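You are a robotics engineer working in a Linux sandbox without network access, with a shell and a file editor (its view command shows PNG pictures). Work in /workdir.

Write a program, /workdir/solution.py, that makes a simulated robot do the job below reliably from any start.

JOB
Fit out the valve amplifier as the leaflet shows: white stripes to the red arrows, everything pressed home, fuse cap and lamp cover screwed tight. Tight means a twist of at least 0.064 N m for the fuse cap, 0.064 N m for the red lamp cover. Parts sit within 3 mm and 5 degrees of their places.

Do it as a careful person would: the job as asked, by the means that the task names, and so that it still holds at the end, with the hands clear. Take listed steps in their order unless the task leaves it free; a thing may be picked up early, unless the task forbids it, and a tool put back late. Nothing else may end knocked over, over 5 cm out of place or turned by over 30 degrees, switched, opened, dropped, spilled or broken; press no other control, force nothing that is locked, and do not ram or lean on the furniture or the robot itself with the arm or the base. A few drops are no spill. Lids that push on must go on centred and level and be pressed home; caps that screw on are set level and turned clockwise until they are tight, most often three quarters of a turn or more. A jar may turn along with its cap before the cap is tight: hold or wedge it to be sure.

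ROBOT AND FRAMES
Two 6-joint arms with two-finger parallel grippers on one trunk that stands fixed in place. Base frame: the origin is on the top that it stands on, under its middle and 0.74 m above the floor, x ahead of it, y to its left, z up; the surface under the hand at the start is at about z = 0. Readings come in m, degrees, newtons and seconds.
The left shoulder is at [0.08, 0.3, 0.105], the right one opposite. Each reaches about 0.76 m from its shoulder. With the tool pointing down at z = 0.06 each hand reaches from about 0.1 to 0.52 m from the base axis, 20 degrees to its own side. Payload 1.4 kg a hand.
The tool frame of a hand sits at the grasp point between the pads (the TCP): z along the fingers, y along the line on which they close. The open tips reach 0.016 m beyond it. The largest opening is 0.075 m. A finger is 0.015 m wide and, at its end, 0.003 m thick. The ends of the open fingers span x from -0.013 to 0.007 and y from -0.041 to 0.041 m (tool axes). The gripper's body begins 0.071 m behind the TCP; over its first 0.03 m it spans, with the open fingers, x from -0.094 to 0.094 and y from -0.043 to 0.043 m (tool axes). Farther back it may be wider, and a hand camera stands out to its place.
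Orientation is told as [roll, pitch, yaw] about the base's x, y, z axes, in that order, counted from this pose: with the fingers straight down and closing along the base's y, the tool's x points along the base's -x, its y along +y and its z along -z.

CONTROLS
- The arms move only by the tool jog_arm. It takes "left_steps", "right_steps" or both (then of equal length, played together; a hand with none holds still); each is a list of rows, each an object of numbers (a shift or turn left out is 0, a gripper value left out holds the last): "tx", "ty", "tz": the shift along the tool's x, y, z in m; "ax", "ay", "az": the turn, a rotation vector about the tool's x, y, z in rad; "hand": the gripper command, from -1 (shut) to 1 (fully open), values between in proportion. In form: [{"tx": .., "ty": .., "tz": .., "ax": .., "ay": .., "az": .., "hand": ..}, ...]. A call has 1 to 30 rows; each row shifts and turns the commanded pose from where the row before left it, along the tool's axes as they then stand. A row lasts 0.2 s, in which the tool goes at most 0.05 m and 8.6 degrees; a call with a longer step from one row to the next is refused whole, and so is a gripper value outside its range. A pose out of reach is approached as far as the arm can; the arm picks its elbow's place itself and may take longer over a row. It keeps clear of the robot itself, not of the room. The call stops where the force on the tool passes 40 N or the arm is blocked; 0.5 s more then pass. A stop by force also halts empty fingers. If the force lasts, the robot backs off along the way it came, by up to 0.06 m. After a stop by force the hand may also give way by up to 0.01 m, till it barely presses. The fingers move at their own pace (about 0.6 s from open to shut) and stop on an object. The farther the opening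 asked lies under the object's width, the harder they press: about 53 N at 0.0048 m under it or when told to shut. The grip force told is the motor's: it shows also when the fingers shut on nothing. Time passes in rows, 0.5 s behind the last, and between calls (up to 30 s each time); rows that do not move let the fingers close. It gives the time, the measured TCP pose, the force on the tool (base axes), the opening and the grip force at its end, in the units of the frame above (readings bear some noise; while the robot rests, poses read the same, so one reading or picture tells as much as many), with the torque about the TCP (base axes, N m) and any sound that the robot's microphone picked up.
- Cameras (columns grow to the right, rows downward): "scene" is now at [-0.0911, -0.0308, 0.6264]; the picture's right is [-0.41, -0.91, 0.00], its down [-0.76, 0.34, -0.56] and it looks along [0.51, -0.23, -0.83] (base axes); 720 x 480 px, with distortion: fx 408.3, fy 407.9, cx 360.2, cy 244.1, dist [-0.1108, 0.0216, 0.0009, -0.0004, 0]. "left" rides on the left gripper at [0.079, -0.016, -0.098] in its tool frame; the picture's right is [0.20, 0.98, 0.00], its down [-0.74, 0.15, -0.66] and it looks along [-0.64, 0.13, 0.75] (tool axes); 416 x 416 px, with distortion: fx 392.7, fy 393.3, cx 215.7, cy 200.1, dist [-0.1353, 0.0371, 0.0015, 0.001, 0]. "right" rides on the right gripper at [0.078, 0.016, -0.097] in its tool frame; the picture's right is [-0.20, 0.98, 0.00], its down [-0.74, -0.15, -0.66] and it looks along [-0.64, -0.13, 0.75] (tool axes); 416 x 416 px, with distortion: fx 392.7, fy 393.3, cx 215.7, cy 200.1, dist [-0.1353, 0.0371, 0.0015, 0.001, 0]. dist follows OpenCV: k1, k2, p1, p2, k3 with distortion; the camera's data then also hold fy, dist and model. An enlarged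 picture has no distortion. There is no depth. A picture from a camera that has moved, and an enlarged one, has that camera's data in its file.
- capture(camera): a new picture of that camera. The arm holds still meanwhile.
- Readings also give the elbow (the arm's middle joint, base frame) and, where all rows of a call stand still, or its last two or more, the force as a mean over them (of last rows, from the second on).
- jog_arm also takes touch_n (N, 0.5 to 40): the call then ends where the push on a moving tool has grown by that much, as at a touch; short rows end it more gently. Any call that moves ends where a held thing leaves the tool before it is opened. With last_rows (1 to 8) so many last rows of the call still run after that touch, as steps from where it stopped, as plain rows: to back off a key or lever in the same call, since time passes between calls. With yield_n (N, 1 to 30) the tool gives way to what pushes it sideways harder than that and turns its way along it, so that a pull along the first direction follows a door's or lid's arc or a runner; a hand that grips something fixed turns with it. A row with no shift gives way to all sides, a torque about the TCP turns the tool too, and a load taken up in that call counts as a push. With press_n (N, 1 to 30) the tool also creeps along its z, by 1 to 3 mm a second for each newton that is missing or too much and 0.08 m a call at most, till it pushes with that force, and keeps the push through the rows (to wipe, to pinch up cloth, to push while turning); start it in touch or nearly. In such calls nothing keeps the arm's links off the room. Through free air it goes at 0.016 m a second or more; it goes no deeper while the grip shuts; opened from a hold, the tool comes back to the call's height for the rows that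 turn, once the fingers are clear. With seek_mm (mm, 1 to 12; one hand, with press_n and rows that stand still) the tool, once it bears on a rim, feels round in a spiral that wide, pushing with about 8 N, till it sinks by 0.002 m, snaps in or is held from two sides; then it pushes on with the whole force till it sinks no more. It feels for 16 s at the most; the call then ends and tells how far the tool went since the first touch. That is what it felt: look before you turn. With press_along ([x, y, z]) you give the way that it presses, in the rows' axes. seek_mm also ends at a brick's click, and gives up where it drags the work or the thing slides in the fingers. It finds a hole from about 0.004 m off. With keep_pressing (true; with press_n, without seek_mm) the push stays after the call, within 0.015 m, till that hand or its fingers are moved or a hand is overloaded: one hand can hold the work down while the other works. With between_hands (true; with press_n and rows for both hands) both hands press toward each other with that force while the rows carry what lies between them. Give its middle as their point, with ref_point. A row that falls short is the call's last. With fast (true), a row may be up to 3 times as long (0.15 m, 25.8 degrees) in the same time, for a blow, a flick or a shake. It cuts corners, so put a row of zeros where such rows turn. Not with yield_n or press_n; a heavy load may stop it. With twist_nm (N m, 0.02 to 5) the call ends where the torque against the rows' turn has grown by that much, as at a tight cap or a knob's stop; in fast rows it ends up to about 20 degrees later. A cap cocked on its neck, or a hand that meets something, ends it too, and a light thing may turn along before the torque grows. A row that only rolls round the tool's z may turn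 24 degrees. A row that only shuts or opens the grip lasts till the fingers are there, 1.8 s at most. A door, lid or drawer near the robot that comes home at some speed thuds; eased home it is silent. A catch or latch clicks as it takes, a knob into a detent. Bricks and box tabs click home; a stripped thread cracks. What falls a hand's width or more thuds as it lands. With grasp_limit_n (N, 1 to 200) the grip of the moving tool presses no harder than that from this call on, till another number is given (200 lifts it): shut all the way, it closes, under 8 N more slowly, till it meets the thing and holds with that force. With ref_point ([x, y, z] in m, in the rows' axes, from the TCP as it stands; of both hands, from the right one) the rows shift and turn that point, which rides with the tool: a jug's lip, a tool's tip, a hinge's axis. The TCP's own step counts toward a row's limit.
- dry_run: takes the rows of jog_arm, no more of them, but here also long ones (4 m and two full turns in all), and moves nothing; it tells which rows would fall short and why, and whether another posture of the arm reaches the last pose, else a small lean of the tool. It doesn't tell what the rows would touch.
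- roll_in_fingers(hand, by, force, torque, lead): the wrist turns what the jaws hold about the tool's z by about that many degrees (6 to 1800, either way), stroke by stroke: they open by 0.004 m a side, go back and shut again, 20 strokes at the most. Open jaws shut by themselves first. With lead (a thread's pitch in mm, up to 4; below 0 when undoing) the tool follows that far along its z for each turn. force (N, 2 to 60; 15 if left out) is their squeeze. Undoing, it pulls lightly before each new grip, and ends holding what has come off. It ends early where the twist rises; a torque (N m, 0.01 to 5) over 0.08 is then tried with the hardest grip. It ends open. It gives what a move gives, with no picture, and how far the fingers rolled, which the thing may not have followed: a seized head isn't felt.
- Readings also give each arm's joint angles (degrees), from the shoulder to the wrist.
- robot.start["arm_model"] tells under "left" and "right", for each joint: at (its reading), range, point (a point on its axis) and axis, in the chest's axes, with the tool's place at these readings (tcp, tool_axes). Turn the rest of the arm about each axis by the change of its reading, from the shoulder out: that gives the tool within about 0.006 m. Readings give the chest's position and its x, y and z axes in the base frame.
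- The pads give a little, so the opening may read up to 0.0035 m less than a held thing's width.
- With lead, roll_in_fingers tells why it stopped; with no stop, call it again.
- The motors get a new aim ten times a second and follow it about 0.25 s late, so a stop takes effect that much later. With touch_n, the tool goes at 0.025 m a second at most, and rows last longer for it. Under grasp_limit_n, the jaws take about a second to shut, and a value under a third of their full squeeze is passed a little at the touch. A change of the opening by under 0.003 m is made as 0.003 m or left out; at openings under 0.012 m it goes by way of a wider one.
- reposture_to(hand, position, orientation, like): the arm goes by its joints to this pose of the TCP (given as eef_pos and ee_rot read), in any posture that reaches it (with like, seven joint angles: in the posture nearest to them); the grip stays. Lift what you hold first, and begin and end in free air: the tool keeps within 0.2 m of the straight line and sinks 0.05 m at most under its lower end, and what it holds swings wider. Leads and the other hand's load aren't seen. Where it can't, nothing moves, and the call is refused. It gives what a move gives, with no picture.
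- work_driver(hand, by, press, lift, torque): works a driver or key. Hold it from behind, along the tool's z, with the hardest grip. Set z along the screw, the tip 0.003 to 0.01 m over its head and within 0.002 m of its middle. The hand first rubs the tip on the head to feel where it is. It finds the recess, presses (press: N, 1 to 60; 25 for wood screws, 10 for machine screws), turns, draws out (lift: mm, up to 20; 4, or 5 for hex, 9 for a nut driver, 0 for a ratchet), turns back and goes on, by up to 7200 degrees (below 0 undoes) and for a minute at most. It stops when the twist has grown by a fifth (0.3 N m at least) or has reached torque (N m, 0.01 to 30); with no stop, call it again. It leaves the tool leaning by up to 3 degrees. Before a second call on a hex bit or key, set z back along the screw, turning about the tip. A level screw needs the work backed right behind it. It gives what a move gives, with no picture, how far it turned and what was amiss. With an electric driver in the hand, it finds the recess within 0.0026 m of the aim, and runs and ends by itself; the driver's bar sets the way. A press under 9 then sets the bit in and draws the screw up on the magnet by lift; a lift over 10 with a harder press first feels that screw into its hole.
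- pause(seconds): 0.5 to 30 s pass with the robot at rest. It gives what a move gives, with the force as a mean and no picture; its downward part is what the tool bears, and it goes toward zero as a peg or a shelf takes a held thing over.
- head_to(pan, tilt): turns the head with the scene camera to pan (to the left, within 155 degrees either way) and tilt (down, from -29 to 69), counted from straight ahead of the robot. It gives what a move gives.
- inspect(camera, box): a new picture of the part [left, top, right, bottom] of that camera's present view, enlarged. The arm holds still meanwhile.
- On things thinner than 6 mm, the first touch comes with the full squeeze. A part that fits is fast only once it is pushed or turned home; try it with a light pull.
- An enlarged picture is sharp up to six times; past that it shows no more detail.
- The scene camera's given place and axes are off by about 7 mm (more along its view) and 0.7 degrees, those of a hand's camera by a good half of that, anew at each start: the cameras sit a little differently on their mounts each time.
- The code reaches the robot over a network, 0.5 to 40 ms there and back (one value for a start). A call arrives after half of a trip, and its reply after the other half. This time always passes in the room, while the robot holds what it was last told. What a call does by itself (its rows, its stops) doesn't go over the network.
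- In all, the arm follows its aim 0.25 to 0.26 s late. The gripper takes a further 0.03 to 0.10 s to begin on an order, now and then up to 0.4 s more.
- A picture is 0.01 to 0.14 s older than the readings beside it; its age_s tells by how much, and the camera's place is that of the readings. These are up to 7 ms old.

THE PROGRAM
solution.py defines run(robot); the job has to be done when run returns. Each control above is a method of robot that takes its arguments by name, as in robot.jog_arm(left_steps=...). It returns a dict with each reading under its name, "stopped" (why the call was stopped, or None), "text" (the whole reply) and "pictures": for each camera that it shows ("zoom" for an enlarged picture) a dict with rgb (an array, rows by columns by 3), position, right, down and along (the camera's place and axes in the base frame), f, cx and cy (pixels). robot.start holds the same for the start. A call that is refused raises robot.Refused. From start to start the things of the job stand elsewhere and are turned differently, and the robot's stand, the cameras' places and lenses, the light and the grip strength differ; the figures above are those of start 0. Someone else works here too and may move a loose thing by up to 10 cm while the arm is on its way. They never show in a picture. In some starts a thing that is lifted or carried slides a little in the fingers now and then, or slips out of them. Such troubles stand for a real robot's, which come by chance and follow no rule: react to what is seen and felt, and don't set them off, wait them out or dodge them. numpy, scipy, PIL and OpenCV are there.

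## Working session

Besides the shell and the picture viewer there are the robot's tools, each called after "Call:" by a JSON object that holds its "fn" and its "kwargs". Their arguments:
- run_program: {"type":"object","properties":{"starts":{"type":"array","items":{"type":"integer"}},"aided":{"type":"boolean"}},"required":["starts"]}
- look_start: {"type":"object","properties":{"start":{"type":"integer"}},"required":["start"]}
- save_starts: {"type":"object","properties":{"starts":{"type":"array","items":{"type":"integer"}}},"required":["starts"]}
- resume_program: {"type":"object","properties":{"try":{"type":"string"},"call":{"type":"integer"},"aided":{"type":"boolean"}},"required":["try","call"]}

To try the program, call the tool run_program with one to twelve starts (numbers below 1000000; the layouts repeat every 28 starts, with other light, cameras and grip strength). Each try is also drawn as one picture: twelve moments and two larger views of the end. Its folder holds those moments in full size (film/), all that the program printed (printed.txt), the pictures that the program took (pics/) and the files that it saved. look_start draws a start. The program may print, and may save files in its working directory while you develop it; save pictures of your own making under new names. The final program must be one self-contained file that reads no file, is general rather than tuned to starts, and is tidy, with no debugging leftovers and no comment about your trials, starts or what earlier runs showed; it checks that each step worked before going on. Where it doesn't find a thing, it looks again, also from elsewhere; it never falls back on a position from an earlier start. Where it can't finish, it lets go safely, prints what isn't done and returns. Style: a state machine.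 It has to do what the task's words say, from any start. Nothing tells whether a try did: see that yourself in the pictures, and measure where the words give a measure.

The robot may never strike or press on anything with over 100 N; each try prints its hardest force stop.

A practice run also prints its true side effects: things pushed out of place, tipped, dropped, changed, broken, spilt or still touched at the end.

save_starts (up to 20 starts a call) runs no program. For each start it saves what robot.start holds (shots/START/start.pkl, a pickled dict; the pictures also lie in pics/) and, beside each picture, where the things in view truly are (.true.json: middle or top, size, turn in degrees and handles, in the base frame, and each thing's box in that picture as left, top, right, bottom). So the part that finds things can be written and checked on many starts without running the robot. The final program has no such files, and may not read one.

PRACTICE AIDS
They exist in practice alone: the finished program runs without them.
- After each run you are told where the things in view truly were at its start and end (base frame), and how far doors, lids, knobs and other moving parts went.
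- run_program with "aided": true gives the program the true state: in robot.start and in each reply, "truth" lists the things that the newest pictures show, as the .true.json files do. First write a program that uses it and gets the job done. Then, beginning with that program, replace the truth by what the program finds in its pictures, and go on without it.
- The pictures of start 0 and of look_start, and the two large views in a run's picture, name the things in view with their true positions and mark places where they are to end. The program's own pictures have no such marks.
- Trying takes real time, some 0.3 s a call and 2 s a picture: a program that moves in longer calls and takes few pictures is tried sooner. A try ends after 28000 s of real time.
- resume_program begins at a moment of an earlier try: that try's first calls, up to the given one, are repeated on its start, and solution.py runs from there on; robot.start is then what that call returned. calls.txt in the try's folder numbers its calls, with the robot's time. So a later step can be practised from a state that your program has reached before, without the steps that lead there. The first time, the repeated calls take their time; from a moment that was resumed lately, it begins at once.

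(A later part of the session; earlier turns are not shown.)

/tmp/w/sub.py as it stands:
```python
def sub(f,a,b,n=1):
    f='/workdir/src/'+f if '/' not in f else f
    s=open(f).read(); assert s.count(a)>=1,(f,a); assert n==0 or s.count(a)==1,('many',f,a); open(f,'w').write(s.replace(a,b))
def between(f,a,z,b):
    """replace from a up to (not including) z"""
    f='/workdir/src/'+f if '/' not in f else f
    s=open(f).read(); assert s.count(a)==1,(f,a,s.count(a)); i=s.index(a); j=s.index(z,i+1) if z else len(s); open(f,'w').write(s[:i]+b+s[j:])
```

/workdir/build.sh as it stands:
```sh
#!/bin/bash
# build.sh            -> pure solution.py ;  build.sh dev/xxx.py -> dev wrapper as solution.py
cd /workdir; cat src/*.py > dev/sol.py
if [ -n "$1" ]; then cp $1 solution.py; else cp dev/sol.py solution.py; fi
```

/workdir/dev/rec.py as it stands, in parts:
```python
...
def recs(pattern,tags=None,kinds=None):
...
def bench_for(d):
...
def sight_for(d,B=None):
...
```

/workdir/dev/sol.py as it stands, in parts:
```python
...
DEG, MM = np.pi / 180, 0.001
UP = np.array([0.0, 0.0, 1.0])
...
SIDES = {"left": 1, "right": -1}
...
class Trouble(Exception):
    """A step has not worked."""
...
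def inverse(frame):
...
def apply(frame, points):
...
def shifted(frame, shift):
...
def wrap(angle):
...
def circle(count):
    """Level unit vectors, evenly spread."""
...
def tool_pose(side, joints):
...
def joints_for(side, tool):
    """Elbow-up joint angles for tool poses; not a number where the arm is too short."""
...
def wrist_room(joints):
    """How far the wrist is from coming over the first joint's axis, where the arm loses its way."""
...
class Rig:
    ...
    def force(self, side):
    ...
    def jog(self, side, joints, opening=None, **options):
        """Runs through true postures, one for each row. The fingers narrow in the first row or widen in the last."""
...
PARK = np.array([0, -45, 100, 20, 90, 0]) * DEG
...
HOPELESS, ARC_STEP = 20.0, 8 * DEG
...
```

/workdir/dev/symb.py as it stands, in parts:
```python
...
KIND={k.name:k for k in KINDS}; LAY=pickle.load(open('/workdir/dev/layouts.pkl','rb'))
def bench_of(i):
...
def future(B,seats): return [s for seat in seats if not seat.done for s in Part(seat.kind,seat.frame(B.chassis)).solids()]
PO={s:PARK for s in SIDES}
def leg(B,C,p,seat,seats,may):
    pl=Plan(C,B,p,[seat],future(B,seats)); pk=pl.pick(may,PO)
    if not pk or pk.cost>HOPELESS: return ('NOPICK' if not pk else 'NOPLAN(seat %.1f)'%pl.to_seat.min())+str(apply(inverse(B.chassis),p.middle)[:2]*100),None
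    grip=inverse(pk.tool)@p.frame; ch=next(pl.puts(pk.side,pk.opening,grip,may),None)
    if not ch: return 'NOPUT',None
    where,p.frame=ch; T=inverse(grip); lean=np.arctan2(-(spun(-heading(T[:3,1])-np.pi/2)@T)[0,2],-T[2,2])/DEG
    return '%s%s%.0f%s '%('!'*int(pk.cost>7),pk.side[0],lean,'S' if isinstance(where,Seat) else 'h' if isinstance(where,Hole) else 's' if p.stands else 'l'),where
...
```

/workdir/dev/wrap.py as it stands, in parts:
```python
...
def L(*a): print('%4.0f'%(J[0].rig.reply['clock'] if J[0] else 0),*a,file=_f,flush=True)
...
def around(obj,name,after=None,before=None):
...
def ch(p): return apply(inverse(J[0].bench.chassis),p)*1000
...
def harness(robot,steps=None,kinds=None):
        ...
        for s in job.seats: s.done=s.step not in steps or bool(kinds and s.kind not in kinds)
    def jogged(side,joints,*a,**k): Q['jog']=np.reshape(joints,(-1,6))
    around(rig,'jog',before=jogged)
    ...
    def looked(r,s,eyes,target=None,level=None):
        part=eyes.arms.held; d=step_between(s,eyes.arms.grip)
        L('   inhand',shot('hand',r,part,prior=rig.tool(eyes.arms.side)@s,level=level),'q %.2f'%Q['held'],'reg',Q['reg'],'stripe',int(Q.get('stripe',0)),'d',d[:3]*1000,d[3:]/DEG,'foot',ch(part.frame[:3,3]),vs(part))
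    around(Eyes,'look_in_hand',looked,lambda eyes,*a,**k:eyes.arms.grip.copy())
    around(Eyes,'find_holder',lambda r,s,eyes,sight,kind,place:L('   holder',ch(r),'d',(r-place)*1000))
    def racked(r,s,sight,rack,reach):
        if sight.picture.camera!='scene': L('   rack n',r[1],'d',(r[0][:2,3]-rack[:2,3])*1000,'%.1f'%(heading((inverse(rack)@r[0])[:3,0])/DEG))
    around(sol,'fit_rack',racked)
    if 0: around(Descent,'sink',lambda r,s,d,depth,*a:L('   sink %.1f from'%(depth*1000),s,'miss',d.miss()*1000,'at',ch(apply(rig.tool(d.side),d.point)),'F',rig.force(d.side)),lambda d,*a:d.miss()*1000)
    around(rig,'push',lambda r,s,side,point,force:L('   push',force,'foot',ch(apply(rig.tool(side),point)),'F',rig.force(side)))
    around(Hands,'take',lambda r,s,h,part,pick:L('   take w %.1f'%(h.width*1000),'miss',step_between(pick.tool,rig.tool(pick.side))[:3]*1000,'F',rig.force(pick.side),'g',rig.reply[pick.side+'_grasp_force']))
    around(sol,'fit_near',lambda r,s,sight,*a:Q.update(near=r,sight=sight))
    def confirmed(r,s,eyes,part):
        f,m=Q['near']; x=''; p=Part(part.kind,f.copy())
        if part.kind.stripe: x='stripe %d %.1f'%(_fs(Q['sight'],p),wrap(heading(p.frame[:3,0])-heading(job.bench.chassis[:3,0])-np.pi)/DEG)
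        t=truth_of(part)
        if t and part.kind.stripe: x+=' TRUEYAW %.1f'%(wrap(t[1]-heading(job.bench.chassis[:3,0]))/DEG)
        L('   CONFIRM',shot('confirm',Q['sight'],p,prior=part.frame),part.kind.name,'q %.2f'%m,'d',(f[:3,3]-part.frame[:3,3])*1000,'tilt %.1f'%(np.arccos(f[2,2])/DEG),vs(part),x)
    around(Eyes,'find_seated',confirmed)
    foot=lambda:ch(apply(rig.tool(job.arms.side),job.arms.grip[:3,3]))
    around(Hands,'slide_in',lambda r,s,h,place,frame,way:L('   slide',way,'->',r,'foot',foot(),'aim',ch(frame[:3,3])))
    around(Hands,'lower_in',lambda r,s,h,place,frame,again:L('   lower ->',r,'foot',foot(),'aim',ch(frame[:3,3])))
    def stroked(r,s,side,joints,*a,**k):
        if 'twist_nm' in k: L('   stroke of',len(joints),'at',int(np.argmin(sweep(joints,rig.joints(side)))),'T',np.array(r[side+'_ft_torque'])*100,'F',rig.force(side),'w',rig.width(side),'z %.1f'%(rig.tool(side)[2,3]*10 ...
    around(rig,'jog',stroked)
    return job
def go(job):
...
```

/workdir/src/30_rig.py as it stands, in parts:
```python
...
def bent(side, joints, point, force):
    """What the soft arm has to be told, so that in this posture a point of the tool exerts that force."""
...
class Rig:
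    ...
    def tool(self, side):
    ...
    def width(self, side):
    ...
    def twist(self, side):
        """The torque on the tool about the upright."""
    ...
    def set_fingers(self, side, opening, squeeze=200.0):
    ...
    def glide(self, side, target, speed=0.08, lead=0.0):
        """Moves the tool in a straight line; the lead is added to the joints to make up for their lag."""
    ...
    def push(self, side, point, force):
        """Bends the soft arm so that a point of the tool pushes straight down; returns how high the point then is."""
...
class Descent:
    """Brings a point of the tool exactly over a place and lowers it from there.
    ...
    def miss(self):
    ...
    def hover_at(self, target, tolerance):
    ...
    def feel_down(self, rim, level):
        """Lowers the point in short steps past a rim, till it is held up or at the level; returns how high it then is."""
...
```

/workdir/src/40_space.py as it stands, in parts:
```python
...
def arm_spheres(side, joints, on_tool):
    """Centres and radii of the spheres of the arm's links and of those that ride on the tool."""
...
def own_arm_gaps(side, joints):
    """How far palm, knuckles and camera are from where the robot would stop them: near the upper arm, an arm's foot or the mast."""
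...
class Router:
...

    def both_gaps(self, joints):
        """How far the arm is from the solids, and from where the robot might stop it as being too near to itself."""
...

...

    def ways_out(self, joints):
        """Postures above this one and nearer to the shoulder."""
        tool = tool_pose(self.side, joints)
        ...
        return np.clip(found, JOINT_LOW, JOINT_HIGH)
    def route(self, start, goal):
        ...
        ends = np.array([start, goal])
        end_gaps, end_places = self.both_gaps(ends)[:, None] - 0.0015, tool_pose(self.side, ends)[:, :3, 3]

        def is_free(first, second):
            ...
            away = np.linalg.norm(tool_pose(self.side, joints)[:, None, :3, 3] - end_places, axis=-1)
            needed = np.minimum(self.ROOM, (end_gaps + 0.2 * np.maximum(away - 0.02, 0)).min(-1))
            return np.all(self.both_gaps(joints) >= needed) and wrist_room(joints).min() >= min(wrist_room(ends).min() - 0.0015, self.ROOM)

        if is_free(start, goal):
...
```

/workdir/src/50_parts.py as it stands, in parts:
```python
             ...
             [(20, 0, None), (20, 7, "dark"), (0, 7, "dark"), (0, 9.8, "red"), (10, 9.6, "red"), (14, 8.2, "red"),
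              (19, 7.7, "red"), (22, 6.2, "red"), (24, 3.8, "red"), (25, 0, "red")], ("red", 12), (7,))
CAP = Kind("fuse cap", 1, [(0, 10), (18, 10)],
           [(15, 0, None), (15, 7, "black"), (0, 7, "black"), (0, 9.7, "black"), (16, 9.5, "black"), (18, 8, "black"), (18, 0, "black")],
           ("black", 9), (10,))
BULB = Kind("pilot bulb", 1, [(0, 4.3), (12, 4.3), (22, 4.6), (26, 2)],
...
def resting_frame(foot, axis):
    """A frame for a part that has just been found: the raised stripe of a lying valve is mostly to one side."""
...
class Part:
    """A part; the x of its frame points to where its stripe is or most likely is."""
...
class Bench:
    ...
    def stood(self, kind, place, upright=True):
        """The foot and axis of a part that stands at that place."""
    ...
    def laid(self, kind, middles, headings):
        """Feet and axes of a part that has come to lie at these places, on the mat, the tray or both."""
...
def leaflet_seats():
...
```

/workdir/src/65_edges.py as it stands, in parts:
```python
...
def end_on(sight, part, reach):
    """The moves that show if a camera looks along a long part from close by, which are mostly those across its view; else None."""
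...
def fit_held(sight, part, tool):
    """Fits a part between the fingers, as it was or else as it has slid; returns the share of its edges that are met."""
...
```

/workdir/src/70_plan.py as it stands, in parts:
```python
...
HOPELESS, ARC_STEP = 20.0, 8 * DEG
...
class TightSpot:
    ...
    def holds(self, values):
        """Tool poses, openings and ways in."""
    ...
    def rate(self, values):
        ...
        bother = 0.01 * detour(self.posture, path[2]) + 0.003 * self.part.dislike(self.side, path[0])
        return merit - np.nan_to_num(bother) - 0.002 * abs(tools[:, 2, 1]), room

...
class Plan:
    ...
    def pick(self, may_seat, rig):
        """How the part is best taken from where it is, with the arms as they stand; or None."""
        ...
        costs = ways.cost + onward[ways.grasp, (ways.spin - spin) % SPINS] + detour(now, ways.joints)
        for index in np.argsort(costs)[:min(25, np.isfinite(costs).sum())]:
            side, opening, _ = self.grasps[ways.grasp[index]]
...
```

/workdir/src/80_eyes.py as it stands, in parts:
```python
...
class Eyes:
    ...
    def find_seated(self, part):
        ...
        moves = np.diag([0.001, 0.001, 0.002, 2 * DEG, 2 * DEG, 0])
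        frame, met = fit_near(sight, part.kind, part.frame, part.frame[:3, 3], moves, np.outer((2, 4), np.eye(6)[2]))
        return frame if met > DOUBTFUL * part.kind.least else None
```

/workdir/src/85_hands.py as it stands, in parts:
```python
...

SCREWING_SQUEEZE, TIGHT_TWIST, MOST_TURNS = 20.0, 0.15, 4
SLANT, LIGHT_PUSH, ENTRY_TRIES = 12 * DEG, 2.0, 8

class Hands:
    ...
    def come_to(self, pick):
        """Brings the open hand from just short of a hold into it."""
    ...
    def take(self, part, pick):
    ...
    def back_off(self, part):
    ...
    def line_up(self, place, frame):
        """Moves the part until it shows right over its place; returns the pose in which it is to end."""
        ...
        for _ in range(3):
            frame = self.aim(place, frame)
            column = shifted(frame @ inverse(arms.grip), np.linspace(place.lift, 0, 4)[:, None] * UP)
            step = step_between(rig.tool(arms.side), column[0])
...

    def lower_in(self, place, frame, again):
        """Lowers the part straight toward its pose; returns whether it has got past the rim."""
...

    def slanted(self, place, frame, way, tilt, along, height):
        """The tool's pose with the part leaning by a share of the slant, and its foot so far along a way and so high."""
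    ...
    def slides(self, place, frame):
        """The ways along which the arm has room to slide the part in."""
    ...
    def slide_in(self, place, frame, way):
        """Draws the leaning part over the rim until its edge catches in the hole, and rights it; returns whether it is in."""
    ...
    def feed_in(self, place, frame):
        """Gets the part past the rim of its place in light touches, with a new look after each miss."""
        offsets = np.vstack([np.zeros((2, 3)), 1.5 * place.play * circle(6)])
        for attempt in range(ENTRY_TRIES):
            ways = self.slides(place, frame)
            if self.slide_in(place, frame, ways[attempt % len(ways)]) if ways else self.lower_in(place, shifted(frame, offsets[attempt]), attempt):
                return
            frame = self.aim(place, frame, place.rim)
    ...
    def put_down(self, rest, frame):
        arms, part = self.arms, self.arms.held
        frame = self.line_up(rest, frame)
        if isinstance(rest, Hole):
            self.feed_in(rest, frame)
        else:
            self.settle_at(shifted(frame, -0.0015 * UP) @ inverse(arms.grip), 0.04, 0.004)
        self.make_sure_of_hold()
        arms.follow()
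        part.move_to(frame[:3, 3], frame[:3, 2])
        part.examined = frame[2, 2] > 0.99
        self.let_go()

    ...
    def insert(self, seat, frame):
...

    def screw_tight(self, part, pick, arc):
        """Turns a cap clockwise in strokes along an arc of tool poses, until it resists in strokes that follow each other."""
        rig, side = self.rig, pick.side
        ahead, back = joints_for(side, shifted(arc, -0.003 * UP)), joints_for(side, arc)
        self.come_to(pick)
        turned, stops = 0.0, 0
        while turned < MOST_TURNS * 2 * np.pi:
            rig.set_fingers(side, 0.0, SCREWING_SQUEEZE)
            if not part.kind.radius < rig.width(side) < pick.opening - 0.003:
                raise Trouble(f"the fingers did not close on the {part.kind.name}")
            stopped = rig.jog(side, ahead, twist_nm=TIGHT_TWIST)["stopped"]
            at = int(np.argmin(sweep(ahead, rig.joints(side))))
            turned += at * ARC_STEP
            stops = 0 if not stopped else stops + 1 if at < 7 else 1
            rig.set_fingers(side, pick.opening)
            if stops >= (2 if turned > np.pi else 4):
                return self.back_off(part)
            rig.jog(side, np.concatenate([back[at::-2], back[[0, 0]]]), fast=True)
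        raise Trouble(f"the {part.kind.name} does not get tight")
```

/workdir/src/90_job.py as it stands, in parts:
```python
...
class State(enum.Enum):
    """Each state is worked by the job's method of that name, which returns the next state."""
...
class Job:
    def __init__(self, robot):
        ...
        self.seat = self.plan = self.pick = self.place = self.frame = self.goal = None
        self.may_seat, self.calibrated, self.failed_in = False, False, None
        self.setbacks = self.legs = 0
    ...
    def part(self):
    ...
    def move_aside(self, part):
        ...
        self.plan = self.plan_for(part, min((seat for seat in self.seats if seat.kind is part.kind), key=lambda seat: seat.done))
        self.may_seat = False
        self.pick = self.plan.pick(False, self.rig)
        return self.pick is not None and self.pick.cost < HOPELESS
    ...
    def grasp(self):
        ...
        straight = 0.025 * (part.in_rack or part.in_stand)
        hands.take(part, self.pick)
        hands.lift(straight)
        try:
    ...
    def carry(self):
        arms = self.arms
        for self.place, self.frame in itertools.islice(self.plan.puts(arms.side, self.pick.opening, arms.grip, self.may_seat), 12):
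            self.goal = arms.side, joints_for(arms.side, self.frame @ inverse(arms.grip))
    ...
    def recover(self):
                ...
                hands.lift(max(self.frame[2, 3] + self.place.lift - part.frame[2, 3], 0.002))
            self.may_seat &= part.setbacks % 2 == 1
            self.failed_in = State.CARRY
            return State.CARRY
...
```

```bash
cd /tmp/w; cat > e31.py <<'E'
from sub import *
between('40_space.py','    def both_gaps(','    def ways_out(','''    def all_gaps(self, joints):
        """How far the arm is from the solids, from losing its way, and from where the robot might stop it as too near to itself."""
        return np.array([gaps(self.solids, *arm_spheres(self.side, joints, self.on_tool)), wrist_room(joints), own_arm_gaps(self.side, joints)])

    def gaps(self, joints):
        """The least gap; nearness to the robot itself is no danger, and is made to count for little."""
        solid, wrist, own = self.all_gaps(joints)
        return np.min([solid, wrist, np.maximum(own, 0.0025 + 0.1 * own)], 0)

''')
sub('40_space.py','self.both_gaps(ends)','self.all_gaps(ends)')
sub('40_space.py','''            needed = np.minimum(self.ROOM, (end_gaps + 0.2 * np.maximum(away - 0.02, 0)).min(-1))
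            return np.all(self.both_gaps(joints) >= needed) and wrist_room(joints).min() >= min(wrist_room(ends).min() - 0.0015, self.ROOM)
''','''            return np.all(self.all_gaps(joints) >= np.minimum(self.ROOM, (end_gaps + 0.2 * np.maximum(away - 0.02, 0)).min(-1)))
''')
sub('85_hands.py','''SCREWING_SQUEEZE, TIGHT_TWIST, MOST_TURNS = 20.0, 0.15, 4
SLANT, LIGHT_PUSH, ENTRY_TRIES = 12 * DEG, 2.0, 8''','''SCREWING_SQUEEZE, TIGHT_TWIST, MOST_TURNS = 20.0, 0.085, 6
SLANT, LIGHT_PUSH, ENTRY_TRIES = 12 * DEG, 2.0, 5''')
between('85_hands.py','    def lower_in(','    def slanted(','''    def lower_in(self, place, frame):
        """Lowers the part straight toward its pose, stirring it where it is held up; returns whether it has got past the rim."""
        rig, arms, level = self.rig, self.arms, frame[2, 3]
        above, past = shifted(frame, (place.rim + 0.004 - level) * UP) @ inverse(arms.grip), place.rim - min(0.4 * (place.rim - level), 0.005)
        descent = Descent(rig, arms.side, arms.grip[:3, 3], above)
        descent.hover_at(above, place.play / 2)
        height = descent.feel_down(place.rim, level)
        for radius in (0.0015 + place.play, 0.0015 + 2 * place.play):
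            if height > past:
                height = self.stir(frame, height, radius)
        return height < past

    def stir(self, frame, height, radius):
        """Draws the foot round in a circle under a light push, and follows it down if it drops; returns how high it then is."""
        rig, side, foot = self.rig, self.arms.side, self.arms.grip[:3, 3]
        middle = shifted(frame, (height - frame[2, 3]) * UP) @ inverse(self.arms.grip)
        ways = circle(8)[np.arange(11) % 8]
        rig.jog(side, [bent(side, joints_for(side, shifted(middle, radius * way)), foot, LIGHT_PUSH * (0.7 * np.cross(UP, way) - 2 * UP))
                       for way in [*ways, 0 * UP]])
        lower = rig.push(side, foot, 3 * LIGHT_PUSH)
        if lower < height - 0.002:
            rig.glide(side, shifted(rig.tool(side), np.clip(frame[2, 3] - lower - 0.001, -0.012, -0.002) * UP), 0.025)
        return apply(rig.tool(side), foot)[2]

''')
between('85_hands.py','''        offsets = np.vstack([np.zeros((2, 3))''','''                return
            frame = self.aim''','''        for attempt in range(ENTRY_TRIES):
            ways = self.slides(place, frame)
            if self.slide_in(place, frame, ways[attempt % len(ways)]) if ways else self.lower_in(place, frame):
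''')
sub('85_hands.py','''        frame = self.line_up(rest, frame)
        if isinstance(rest, Hole):
            self.feed_in(rest, frame)
        else:
''','''        if isinstance(rest, Hole):
            frame = self.line_up(rest, frame)
            self.feed_in(rest, frame)
        else:
            try:
                frame = self.line_up(rest, frame)
            except Mistaken:
                part.handled = part.oriented = False
''')
sub('85_hands.py','''        part.examined = frame[2, 2] > 0.99
''','''        part.examined = part.handled and frame[2, 2] > 0.99
''')
between('85_hands.py','    def screw_tight(',None,'''    def screw_tight(self, part, pick, arc):
        """Turns a cap clockwise in strokes along an arc of tool poses, until it holds a twist in two strokes running.

        The twist is what the torque drops by when the fingers open; the rest is the joints' friction.
        """
        rig, side = self.rig, pick.side
        ahead, back = joints_for(side, shifted(arc, -0.003 * UP)), joints_for(side, arc)
        self.come_to(pick)
        turned, frictions, twists = 0.0, [], [0.0]
        while turned < MOST_TURNS * 2 * np.pi:
            rig.set_fingers(side, 0.0, SCREWING_SQUEEZE)
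            if not part.kind.radius < rig.width(side) < pick.opening - 0.003:
                raise Trouble(f"the fingers did not close on the {part.kind.name}")
            for rows in np.array_split(np.arange(len(arc))[::-2][::-1], 1 + len(arc) // 12):
                rig.jog(side, ahead[rows], fast=True)
                torque = rig.twist(side)
                if frictions and torque - np.median(frictions) > TIGHT_TWIST:
                    break
            rig.set_fingers(side, pick.opening)
            frictions.append(rig.twist(side))
            twists.append(torque - np.median(frictions))
            turned += rows[-1] * ARC_STEP
            if min(twists[-2:]) > TIGHT_TWIST:
                return self.back_off(part)
            rig.jog(side, np.concatenate([back[rows[-1]::-3], back[[0, 0]]]), fast=True)
        raise Trouble(f"the {part.kind.name} does not get tight")
''')
sub('80_eyes.py','np.outer((2, 4), np.eye(6)[2])','np.outer((-3, -1.5, 2, 4), np.eye(6)[2])')
# job
sub('90_job.py','''        self.may_seat, self.calibrated, self.failed_in = False, False, None''','''        self.may_seat = self.may_rack = self.calibrated = False
        self.failed_in = None''')
sub('90_job.py','''        hands.take(part, self.pick)
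''','''        self.may_rack = True
        hands.take(part, self.pick)
''')
sub('90_job.py','arms.grip, self.may_seat), 12)','arms.grip, self.may_seat, self.may_rack), 12)')
sub('90_job.py','''            self.may_seat &= part.setbacks % 2 == 1
''','''                self.may_seat, self.may_rack = False, self.may_rack and self.failed_in is State.INSERT
''')
sub('90_job.py','''                self.may_seat = False
                self.carry()''','''                self.may_seat = self.may_rack = False
                self.carry()''')
E
python e31.py; cd /workdir; python - <<'E'
import sys; sys.path.insert(0,'/tmp/w')
from sub import *
f='/workdir/dev/symb.py'
sub(f,"PO={s:PARK for s in SIDES}","class PO:\n    joints=lambda s:PARK\n    would_reach=lambda s,t:own_arm_gaps(s,joints_for(s,t))[0]>-.012")
sub(f,"grip,may),None)","grip,may,True),None)")
f='/workdir/dev/wrap.py'
sub(f,"rig.force(side))","FO(side))",0); sub(f,"rig.force(pick.side)","FO(pick.side)")
sub(f,"    def jogged(","    FO=lambda side:np.array(rig.reply[side+'_contact_force'])\n    def jogged(")
sub(f,"lambda r,s,h,place,frame,again:L(","lambda r,s,h,place,frame:L(")
between(f,"    def stroked(","    return job","""    around(Hands,'stir',lambda r,s,h,frame,height,radius:L('   stir %.1f from %.1f'%(radius*1000,height*1000),'foot',foot()))
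    around(rig,'twist',lambda r,s,side:L('   twist %.2f'%r,'w %.1f'%(rig.width(side)*1000),'z %.1f'%(rig.tool(side)[2,3]*1000),'F',FO(side)))
    around(rig,'would_reach',lambda r,s,side,tool:r or L('   would not reach',side,own_arm_gaps(side,joints_for(side,tool))*1000))
""")
sub(f,"    if 0: around(Descent,'sink',lambda r,s,d,depth,*a:L('   sink %.1f from'%(depth*1000),s,'miss',d.miss()*1000,'at',ch(apply(rig.tool(d.side),d.point)),'F',rig.force(d.side)),lambda d,*a:d.miss()*1000)\n","")
E
./build.sh dev/w_all.py; cat dev/w_all.py; export OMP_NUM_THREADS=1 OPENBLAS_NUM_THREADS=1; sed -i "s/recs('02\[0-2\]\*'/recs('02[0-4]*'/" /tmp/w/v3.py; python /tmp/w/v3.py | awk 'NR%3==0' | cut -c1-130 | head -50
```

```text
import sys; sys.path.insert(0,'/workdir/dev')
from wrap import *
def run(robot): go(harness(robot))
020_0#005 tall v endon 1 q 0.51 new [-1.5  0.1  1.4] old [-1.4  0.2  1. ] 0.2s
020_0#008 tall v endon 1 q 0.49 new [-2.4 -0.4  1. ] old [-2.3 -0.4  1. ] 0.2s
020_0#011 tall v endon 1 q 0.55 new [-1.3 -0.8  0.5] old [-1.1 -0.8  1. ] 0.2s
020_0#014 tall v endon 1 q 0.53 new [-2.2  0.7  1.8] old [-2.   0.9  1.8] 0.2s
020_0#017 tall v endon 1 q 0.56 new [-0.9  0.5  1. ] old [-1.1  0.3  1. ] 0.2s
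020_0#020 tall v endon 1 q 0.51 new [-1.6  0.8  2.3] old [-1.6  0.8  2. ] 0.2s
020_0#023 tall v endon 1 q 0.56 new [-1.1 -0.6  1.4] old [-1.3 -0.6  1. ] 0.2s
020_0#047 tall v endon 1 q 0.60 new [-3.9  2.3  5.3] old [-3.9  2.3  5.9] 0.1s
021_2#004 blue c endon 0 q 0.07 new [-16.1 -28.8  29.4] old [-16.1 -28.8  29.4] 0.8s
021_2#007 blue c endon 0 q 0.04 new [-51.3  29.1   3. ] old [-51.3  29.1   3. ] 0.8s
021_2#013 blue c endon 0 q 0.68 new [-2.3  1.  -0.4] old [-2.3  1.  -0.4] 0.2s
021_2#016 blue c endon 0 q 0.68 new [-1.8  1.7 -0.6] old [-1.8  1.7 -0.6] 0.2s
021_2#019 blue c endon 0 q 0.71 new [-2.5  1.4 -0. ] old [-2.5  1.4 -0. ] 0.2s
021_2#022 blue c endon 0 q 0.68 new [-1.8  0.5 -0.7] old [-1.8  0.5 -0.7] 0.2s
021_24#005 pilot  endon 0 q 0.75 new [ 1.1 -0.6 -1.1] old [ 1.  -0.6 -1.1] 0.1s
021_24#008 pilot  endon 0 q 0.78 new [ 1.   0.2 -0.5] old [ 1.   0.2 -0.5] 0.1s
021_24#012 pilot  endon 0 q 0.70 new [ 0.9  1.2 -1.7] old [ 0.9  1.2 -1.7] 0.1s
021_24#015 pilot  endon 0 q 0.70 new [ 0.8 -0.6 -0.8] old [ 0.8 -0.6 -0.8] 0.1s
021_24#019 pilot  endon 0 q 0.83 new [-1.1 -0.8  5.4] old [-1.1 -0.8  5.4] 0.2s
021_24#023 pilot  endon 0 q 0.81 new [-1.1  2.   4.7] old [-1.1  2.   4.7] 0.2s
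021_24#026 pilot  endon 0 q 0.83 new [-0.8  0.5  5.4] old [-0.8  0.5  5.4] 0.2s
022_5#006 short  endon 1 q 0.45 new [-1.8  2.2  5.5] old [-1.8  2.2  5.4] 0.2s
022_5#022 short  endon 1 q 0.43 new [-1.  -3.1  6. ] old [-1.2 -3.1 10.3] 0.1s
022_5#025 short  endon 1 q 0.46 new [-1.2 -2.4 10.2] old [-1.1 -2.3 11. ] 0.1s
022_5#028 short  endon 1 q 0.53 new [-4.  -2.1  7.7] old [-4.2 -2.   5.2] 0.1s
022_9#004 valve  endon 1 q 0.56 new [ 2.6 -7.2  2.3] old [ 2.6 -6.9  2.2] 0.2s
024_2#021 tall v endon 1 q 0.65 new [-1.3  1.9 -0.3] old [-1.3  1.9 -0.3] 0.1s
024_9#003 short  endon 1 q 0.32 new [-3.1 -3.   1.1] old [-2.9 -3.3 -0.1] 0.2s
024_9#006 short  endon 1 q 0.25 new [4.7 0.4 6.4] old [ 5.2 -0.2  3.7] 0.7s
024_9#009 short  endon 1 q 0.41 new [-1.5 -0.9  3.5] old [5.3 0.8 5.3] 0.7s
024_9#012 short  endon 1 q 0.43 new [ 1.3 -0.9  4.1] old [7.4 0.2 7.8] 0.1s
024_9#015 short  endon 1 q 0.45 new [0.  0.1 4. ] old [-3.9 -6.2  5. ] 0.7s
024_9#018 short  endon 1 q 0.41 new [-1.8 -1.3 -1.3] old [-6.7 -6.1 -1. ] 0.7s
024_9#021 short  endon 1 q 0.25 new [-4.9 -5.4 -1.5] old [-5.  -5.1 -0. ] 0.7s
024_9#024 short  endon 1 q 0.41 new [ 0.3 -2.9  9.6] old [ 7.1 -6.5  2.6] 0.7s
024_9#027 short  endon 1 q 0.25 new [ 6.7 -5.9 -0.1] old [ 6.3 -5.7 -2. ] 0.7s
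024_9#030 short  endon 1 q 0.25 new [ 5.6 -5.9 -0.7] old [ 5.8 -5.4 -1. ] 0.7s
024_9#033 short  endon 1 q 0.25 new [ 6.3 -5.3 -1.4] old [ 5.9 -5.1 -1. ] 0.7s
024_9#036 short  endon 1 q 0.25 new [-6.1 -0.5 -5.5] old [-6.2 -0.4 -2.9] 0.7s
024_9#039 short  endon 1 q 0.42 new [0.4 1.  2. ] old [-8.2  0.1 -1. ] 0.7s
024_9#042 short  endon 1 q 0.41 new [-0.3  1.9  3.9] old [-8.4 -0.6 -1. ] 0.7s
024_9#045 short  endon 1 q 0.41 new [8.2 2.3 0.1] old [10.8 -0.3 -0.1] 0.1s
024_9#048 short  endon 1 q 0.42 new [ 1.6 -0.5 -2. ] old [9.5 0.5 2. ] 0.8s
024_9#051 short  endon 1 q 0.44 new [ 2.9 -0.1  4.7] old [ 9.6  0.8 -1. ] 0.7s
024_9#054 short  endon 1 q 0.41 new [-0.2 -2.7  3.3] old [-6.  -8.6 -3.4] 0.7s
024_9#057 short  endon 1 q 0.43 new [0.2 0.3 2.4] old [-5.7 -5.6 -2. ] 0.7s
024_9#060 short  endon 1 q 0.45 new [0.4 0.3 2.5] old [-5.7 -5.   1.8] 0.7s
024_9#063 short  endon 1 q 0.44 new [-2.7 -8.6  4.2] old [-6.2 -5.1 -0.9] 0.1s
024_9#066 short  endon 1 q 0.40 new [-3.3 -6.9  3.4] old [-5.9 -2.7  4.5] 0.1s
024_9#069 short  endon 1 q 0.25 new [-6.2 -4.  -0.2] old [-6.4 -3.6  3.6] 0.7s
```

```bash
cd /workdir; export OMP_NUM_THREADS=1 OPENBLAS_NUM_THREADS=1; cat > /tmp/w/v4.py <<'E'
import sys; sys.path.insert(0,'/workdir/dev')
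from rec import *
for pat,n in (('024_start9',8),('022_start5',12)):
  grip=None
  for d in recs(pat)[:n+8]:
    if d['tag']!='hand': grip=None; continue
    B=bench_for(d); s=sight_for(d,B); k=KIND[d['kind']]; cam=d['p'].camera; T=tool_pose(cam,d['joints'][cam])
    p=Part(k,d['prior'].copy() if grip is None else T@grip); e=end_on(s,p,1) is not None
    m=fit_held(s,p,T); old=Part(k,d['frame']); t=d['truth']; grip=inverse(T)@p.frame
    print(d['name'],k.name[:6],'endon',int(e),'q %.2f'%m,'new',(p.middle-t[0])*1000 if t else '','old',(old.middle-t[0])*1000 if t else '','tilt %.0f'%(np.arccos(p.frame[2,2])/DEG),t[2])
E
python /tmp/w/v4.py
cat > dev/symb2.py <<'E'
from symb import *
B,C=bench_of(0); B.parts=[]; seats=leaflet_seats()
for kind in (KNOB,CAP,COVER,BULB,FUSE,SHIELD):
  for name,(foot,axis) in (('lying',B.laid(kind,np.array([.2,-.1,0]),np.array(1.))),('lying2',B.laid(kind,np.array([.2,-.1,0]),np.array(3.))),('upside',B.stood(kind,np.array([.2,-.1,0]),False))):
    p=Part(kind,resting_frame(foot,axis)); B.parts=[p]; seat=[s for s in seats if s.kind is kind][0]; txt=''
    for n in range(6):
        t,where=leg(B,C,p,seat,seats,True); txt+=t
        if not isinstance(where,Rest): break
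    print(kind.name,name,txt,flush=True)
E
cd dev; (python symb.py 1 3 18 > /tmp/w/s1.txt 2>&1 &) ; python symb2.py; sleep 100; cat /tmp/w/s1.txt
```

```text
024_9#003 short  endon 1 q 0.32 new [-3.1 -3.   1.1] old [-2.9 -3.3 -0.1] tilt 93 90
024_9#004 short  endon 1 q 0.35 new [ 1.3 -1.7 -1.1] old [5.5 0.6 8.5] tilt 2 1
024_9#005 short  endon 1 q 0.41 new [ 0.5 -2.2 -1.4] old [6.8 0.8 7. ] tilt 16 14
024_9#006 short  endon 1 q 0.42 new [-0.7 -2.3 -2.5] old [ 5.2 -0.2  3.7] tilt 12 11
024_9#007 short  endon 1 q 0.43 new [ 0.7 -2.3 -2.2] old [6.7 0.5 3. ] tilt 14 14
024_9#008 short  endon 1 q 0.35 new [ 1.3 -1.9 -2.1] old [7.4 0.7 7.7] tilt 16 15
024_9#009 short  endon 1 q 0.41 new [ 0.2 -1.9 -2. ] old [5.3 0.8 5.3] tilt 11 10
024_9#010 short  endon 1 q 0.42 new [-0.3 -1.7 -2.2] old [5.2 0.8 3. ] tilt 11 11
024_9#011 short  endon 1 q 0.42 new [ 0.  -2.5 -2. ] old [6.1 0.2 3. ] tilt 12 13
024_9#012 short  endon 1 q 0.34 new [ 0.9 -2.1 -2.5] old [7.4 0.2 7.8] tilt 14 15
024_9#013 short  endon 1 q 0.45 new [ 0.8 -2.1 -2.1] old [6.3 0.4 6. ] tilt 9 10
024_9#014 short  endon 1 q 0.40 new [-0.6  0.2 -2.1] old [-2.8 -5.7  5.6] tilt 14 14
024_9#015 short  endon 1 q 0.41 new [-1.2 -0.1 -2.6] old [-3.9 -6.2  5. ] tilt 14 14
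024_9#016 short  endon 1 q 0.43 new [-0.1  0.5 -3.9] old [-2.9 -5.4  1.3] tilt 13 12
022_5#004 short  endon 1 q 0.41 new [0.1 7.2 0.8] old [-0.   6.8  0.7] tilt 90 90
022_5#005 short  endon 1 q 0.46 new [-1.6  2.5  4.6] old [-1.6  2.4  4.4] tilt 0 1
022_5#006 short  endon 1 q 0.44 new [-1.9  2.2  5.6] old [-1.8  2.2  5.4] tilt 1 1
022_5#008 short  endon 0 q 0.50 new [ 0.3  0.5 -0.6] old [ 0.3  0.5 -0.6] tilt 2 1
022_5#009 short  endon 0 q 0.47 new [-0.5 -0.1 -0.2] old [-0.4 -0.  -0.3] tilt 0 1
022_5#016 short  endon 0 q 0.44 new [-3.8 -0.7  1.5] old [-3.8 -0.7  1.5] tilt 90 91
022_5#017 short  endon 0 q 0.48 new [-0.3 -0.1 -0.8] old [-0.3 -0.1 -0.8] tilt 91 93
022_5#020 short  endon 1 q 0.35 new [-2.8  3.1 -0.3] old [-3.1  3.6 -0.2] tilt 93 91
cream knob lying r120l r60s r8S 
cream knob lying2 r105l r60s r8S 
cream knob upside !r-143l r60s r8S 
fuse cap lying l-90l r50S 
fuse cap lying2 r90l r50S 
fuse cap upside !r-143l r105l r50S 
red lamp cover lying !l-90l r60S 
red lamp cover lying2 !r-90l r60S 
red lamp cover upside !r-142l r60S 
pilot bulb lying NOPLAN(seat 0.5)[-14.   17.8]
pilot bulb lying2 NOPLAN(seat 0.5)[-14.   17.8]
pilot bulb upside !r-142l !r-116l NOPLAN(seat 0.5)[-16.5  15.3]
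white fuse lying !r64l r-40S 
white fuse lying2 !l49l r8S 
white fuse upside !r-145l !r140l !r136l !r-179l !r140l !r136l 
valve shield lying l-55s r16S 
valve shield lying2 l50S 
valve shield upside r-120l r50S 
1 legs 37 69s *blue:r-90l|*valv:r105l|tallva:l-45h r8S|tallva:!r-50l r50h r8S|rectva:!l-79l l60h r8S|blueca:r55h r8S|blueca:l105l l60h r8S|shorva:r-50h r8S|shorva:l-60h r16S|shorva:r-90l r60h r8S|valvsh:l50S|valvsh:r-79l r50S|valvsh:!r84l r50S|whitfu:r8S|pilobu:r0S|fuseca:r45s r8S|redla:!r-90l r60S|creakn:r8S|creakn:r-0S|creakn:!r-22s r8S|-
```

```bash
cd /tmp/w; cat > e32.py <<'E'
from sub import *
sub('50_parts.py','''("red", 12), (7,))''','''("red", 12), (7, 16))''')
sub('50_parts.py','''("black", 9), (10,))''','''("black", 9), (9, 13))''')
sub('70_plan.py','[:min(25, np.isfinite(costs).sum())]','[:min(25, np.sum(costs < HOPELESS))]')
sub('70_plan.py','''        return merit - np.nan_to_num(bother) - 0.002 * abs(tools[:, 2, 1]), room''','''        lean = np.arccos(np.clip(-tools[:, :3, 2] @ self.part.frame[:3, 2], -1, 1))
        bother += 0.004 * (self.part.kind.length < 0.05) * np.clip(lean - 50 * DEG, 0, 50 * DEG)
        return merit - np.nan_to_num(bother) - 0.002 * abs(tools[:, 2, 1]), room''')
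E
python e32.py; cd /workdir; ./build.sh dev/w_all.py; export OMP_NUM_THREADS=1 OPENBLAS_NUM_THREADS=1; cd dev;  python symb2.py; cat /tmp/w/s1.txt
```

```text
cream knob lying r120l r60s r8S 
cream knob lying2 r105l r60s r8S 
cream knob upside !r-143l r60s r8S 
fuse cap lying l-90l l50s r8S 
fuse cap lying2 l55s r8S 
fuse cap upside !r-143l l-105l l50s r8S 
red lamp cover lying l-105l r-55s r8S 
red lamp cover lying2 r-55s r8S 
red lamp cover upside !r-142l r-55s r8S 
pilot bulb lying !r63l r32S 
pilot bulb lying2 !l49l !l55l !l55l !l55l !l55l !l55l 
pilot bulb upside !r-142l !r-88l !r-89l !r-88l !r-63l !r-63l 
white fuse lying !r64l r60S 
white fuse lying2 !l49l r-0S 
white fuse upside !r-145l !r140l !r136l !r-179l !r140l !r136l 
valve shield lying l-55s r16S 
valve shield lying2 l50S 
valve shield upside r-120l r50S 
1 legs 37 69s *blue:r-90l|*valv:r105l|tallva:l-45h r8S|tallva:!r-50l r50h r8S|rectva:!l-79l l60h r8S|blueca:r55h r8S|blueca:l105l l60h r8S|shorva:r-50h r8S|shorva:l-60h r16S|shorva:r-90l r60h r8S|valvsh:l50S|valvsh:r-79l r50S|valvsh:!r84l r50S|whitfu:r8S|pilobu:r0S|fuseca:r45s r8S|redla:!r-90l r60S|creakn:r8S|creakn:r-0S|creakn:!r-22s r8S|-
3 legs 35 83s *blue:r90l|tallva:l-60h r8S|tallva:r-79l l50h r8S|rectva:r-45h r8S|blueca:r60h r8S|blueca:r55h r8S|shorva:r50h r8S|shorva:!r130l r60h r16S|shorva:!r-94l r60h r8S|valvsh:r-50s r16S|valvsh:r-45s r16S|valvsh:r105l r50S|whitfu:r8S|pilobu:r32S|fuseca:r32S|redla:!r105l r60S|creakn:r16S|creakn:r16S|creakn:r24S|creakn:!r-14S
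18 legs 37 75s *tall:r105l|*tall:r-79l|tallva:r50h r8S|tallva:r55h r8S|rectva:r-60h r8S|blueca:r60h r8S|blueca:l-50h r8S|shorva:r16S|shorva:l-55h r16S|shorva:!r-68l r60h r8S|valvsh:r90l l50S|valvsh:r90l r50S|valvsh:!r-51l r50S|whitfu:r8S|pilobu:r32S|fuseca:r16S|redla:!r-53l r60S|creakn:r8S|creakn:r40s r8S|creakn:r45s r8S|creakn:r120l r60s r0S
```

```bash
cd /tmp/w; cat > e33.py <<'E'
from sub import *
sub('70_plan.py','''        bother += 0.004 * (self.part.kind.length < 0.05) * np.clip(lean - 50 * DEG, 0, 50 * DEG)
''','''        if self.part.kind.length < 0.05:
            bother += 0.004 * np.clip(lean - 50 * DEG, 0, 50 * DEG) + 0.1 * abs(values[:, 3] - self.part.kind.holds[-1] * MM)
''')
E
python e33.py; cd /workdir; ./build.sh dev/w_all.py; export OMP_NUM_THREADS=1 OPENBLAS_NUM_THREADS=1; cd dev;  sed -i 's/(KNOB,CAP,COVER,BULB,FUSE,SHIELD)/(BULB,FUSE)/' symb2.py; python symb2.py; cd ..; cat > dev/w_all.py <<'E'
import sys; sys.path.insert(0,'/workdir/dev')
from wrap import *
def run(robot):
    sol.MOST_SETBACKS=16; LIMIT[0]=1500
    go(harness(robot))
E
./build.sh dev/w_all.py
```

```text
pilot bulb lying !r63l r-40s r8S 
pilot bulb lying2 !l49l !l57l !l51l !l51l !l51l !l51l 
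pilot bulb upside !r-146l !r-143l !l-175l !l167l !r113l !l120l 
white fuse lying !l-51l r32S 
white fuse lying2 !l50l r32S 
white fuse upside !r-169l !r107l !r-91l !l-172l !l138l !r116l 
```

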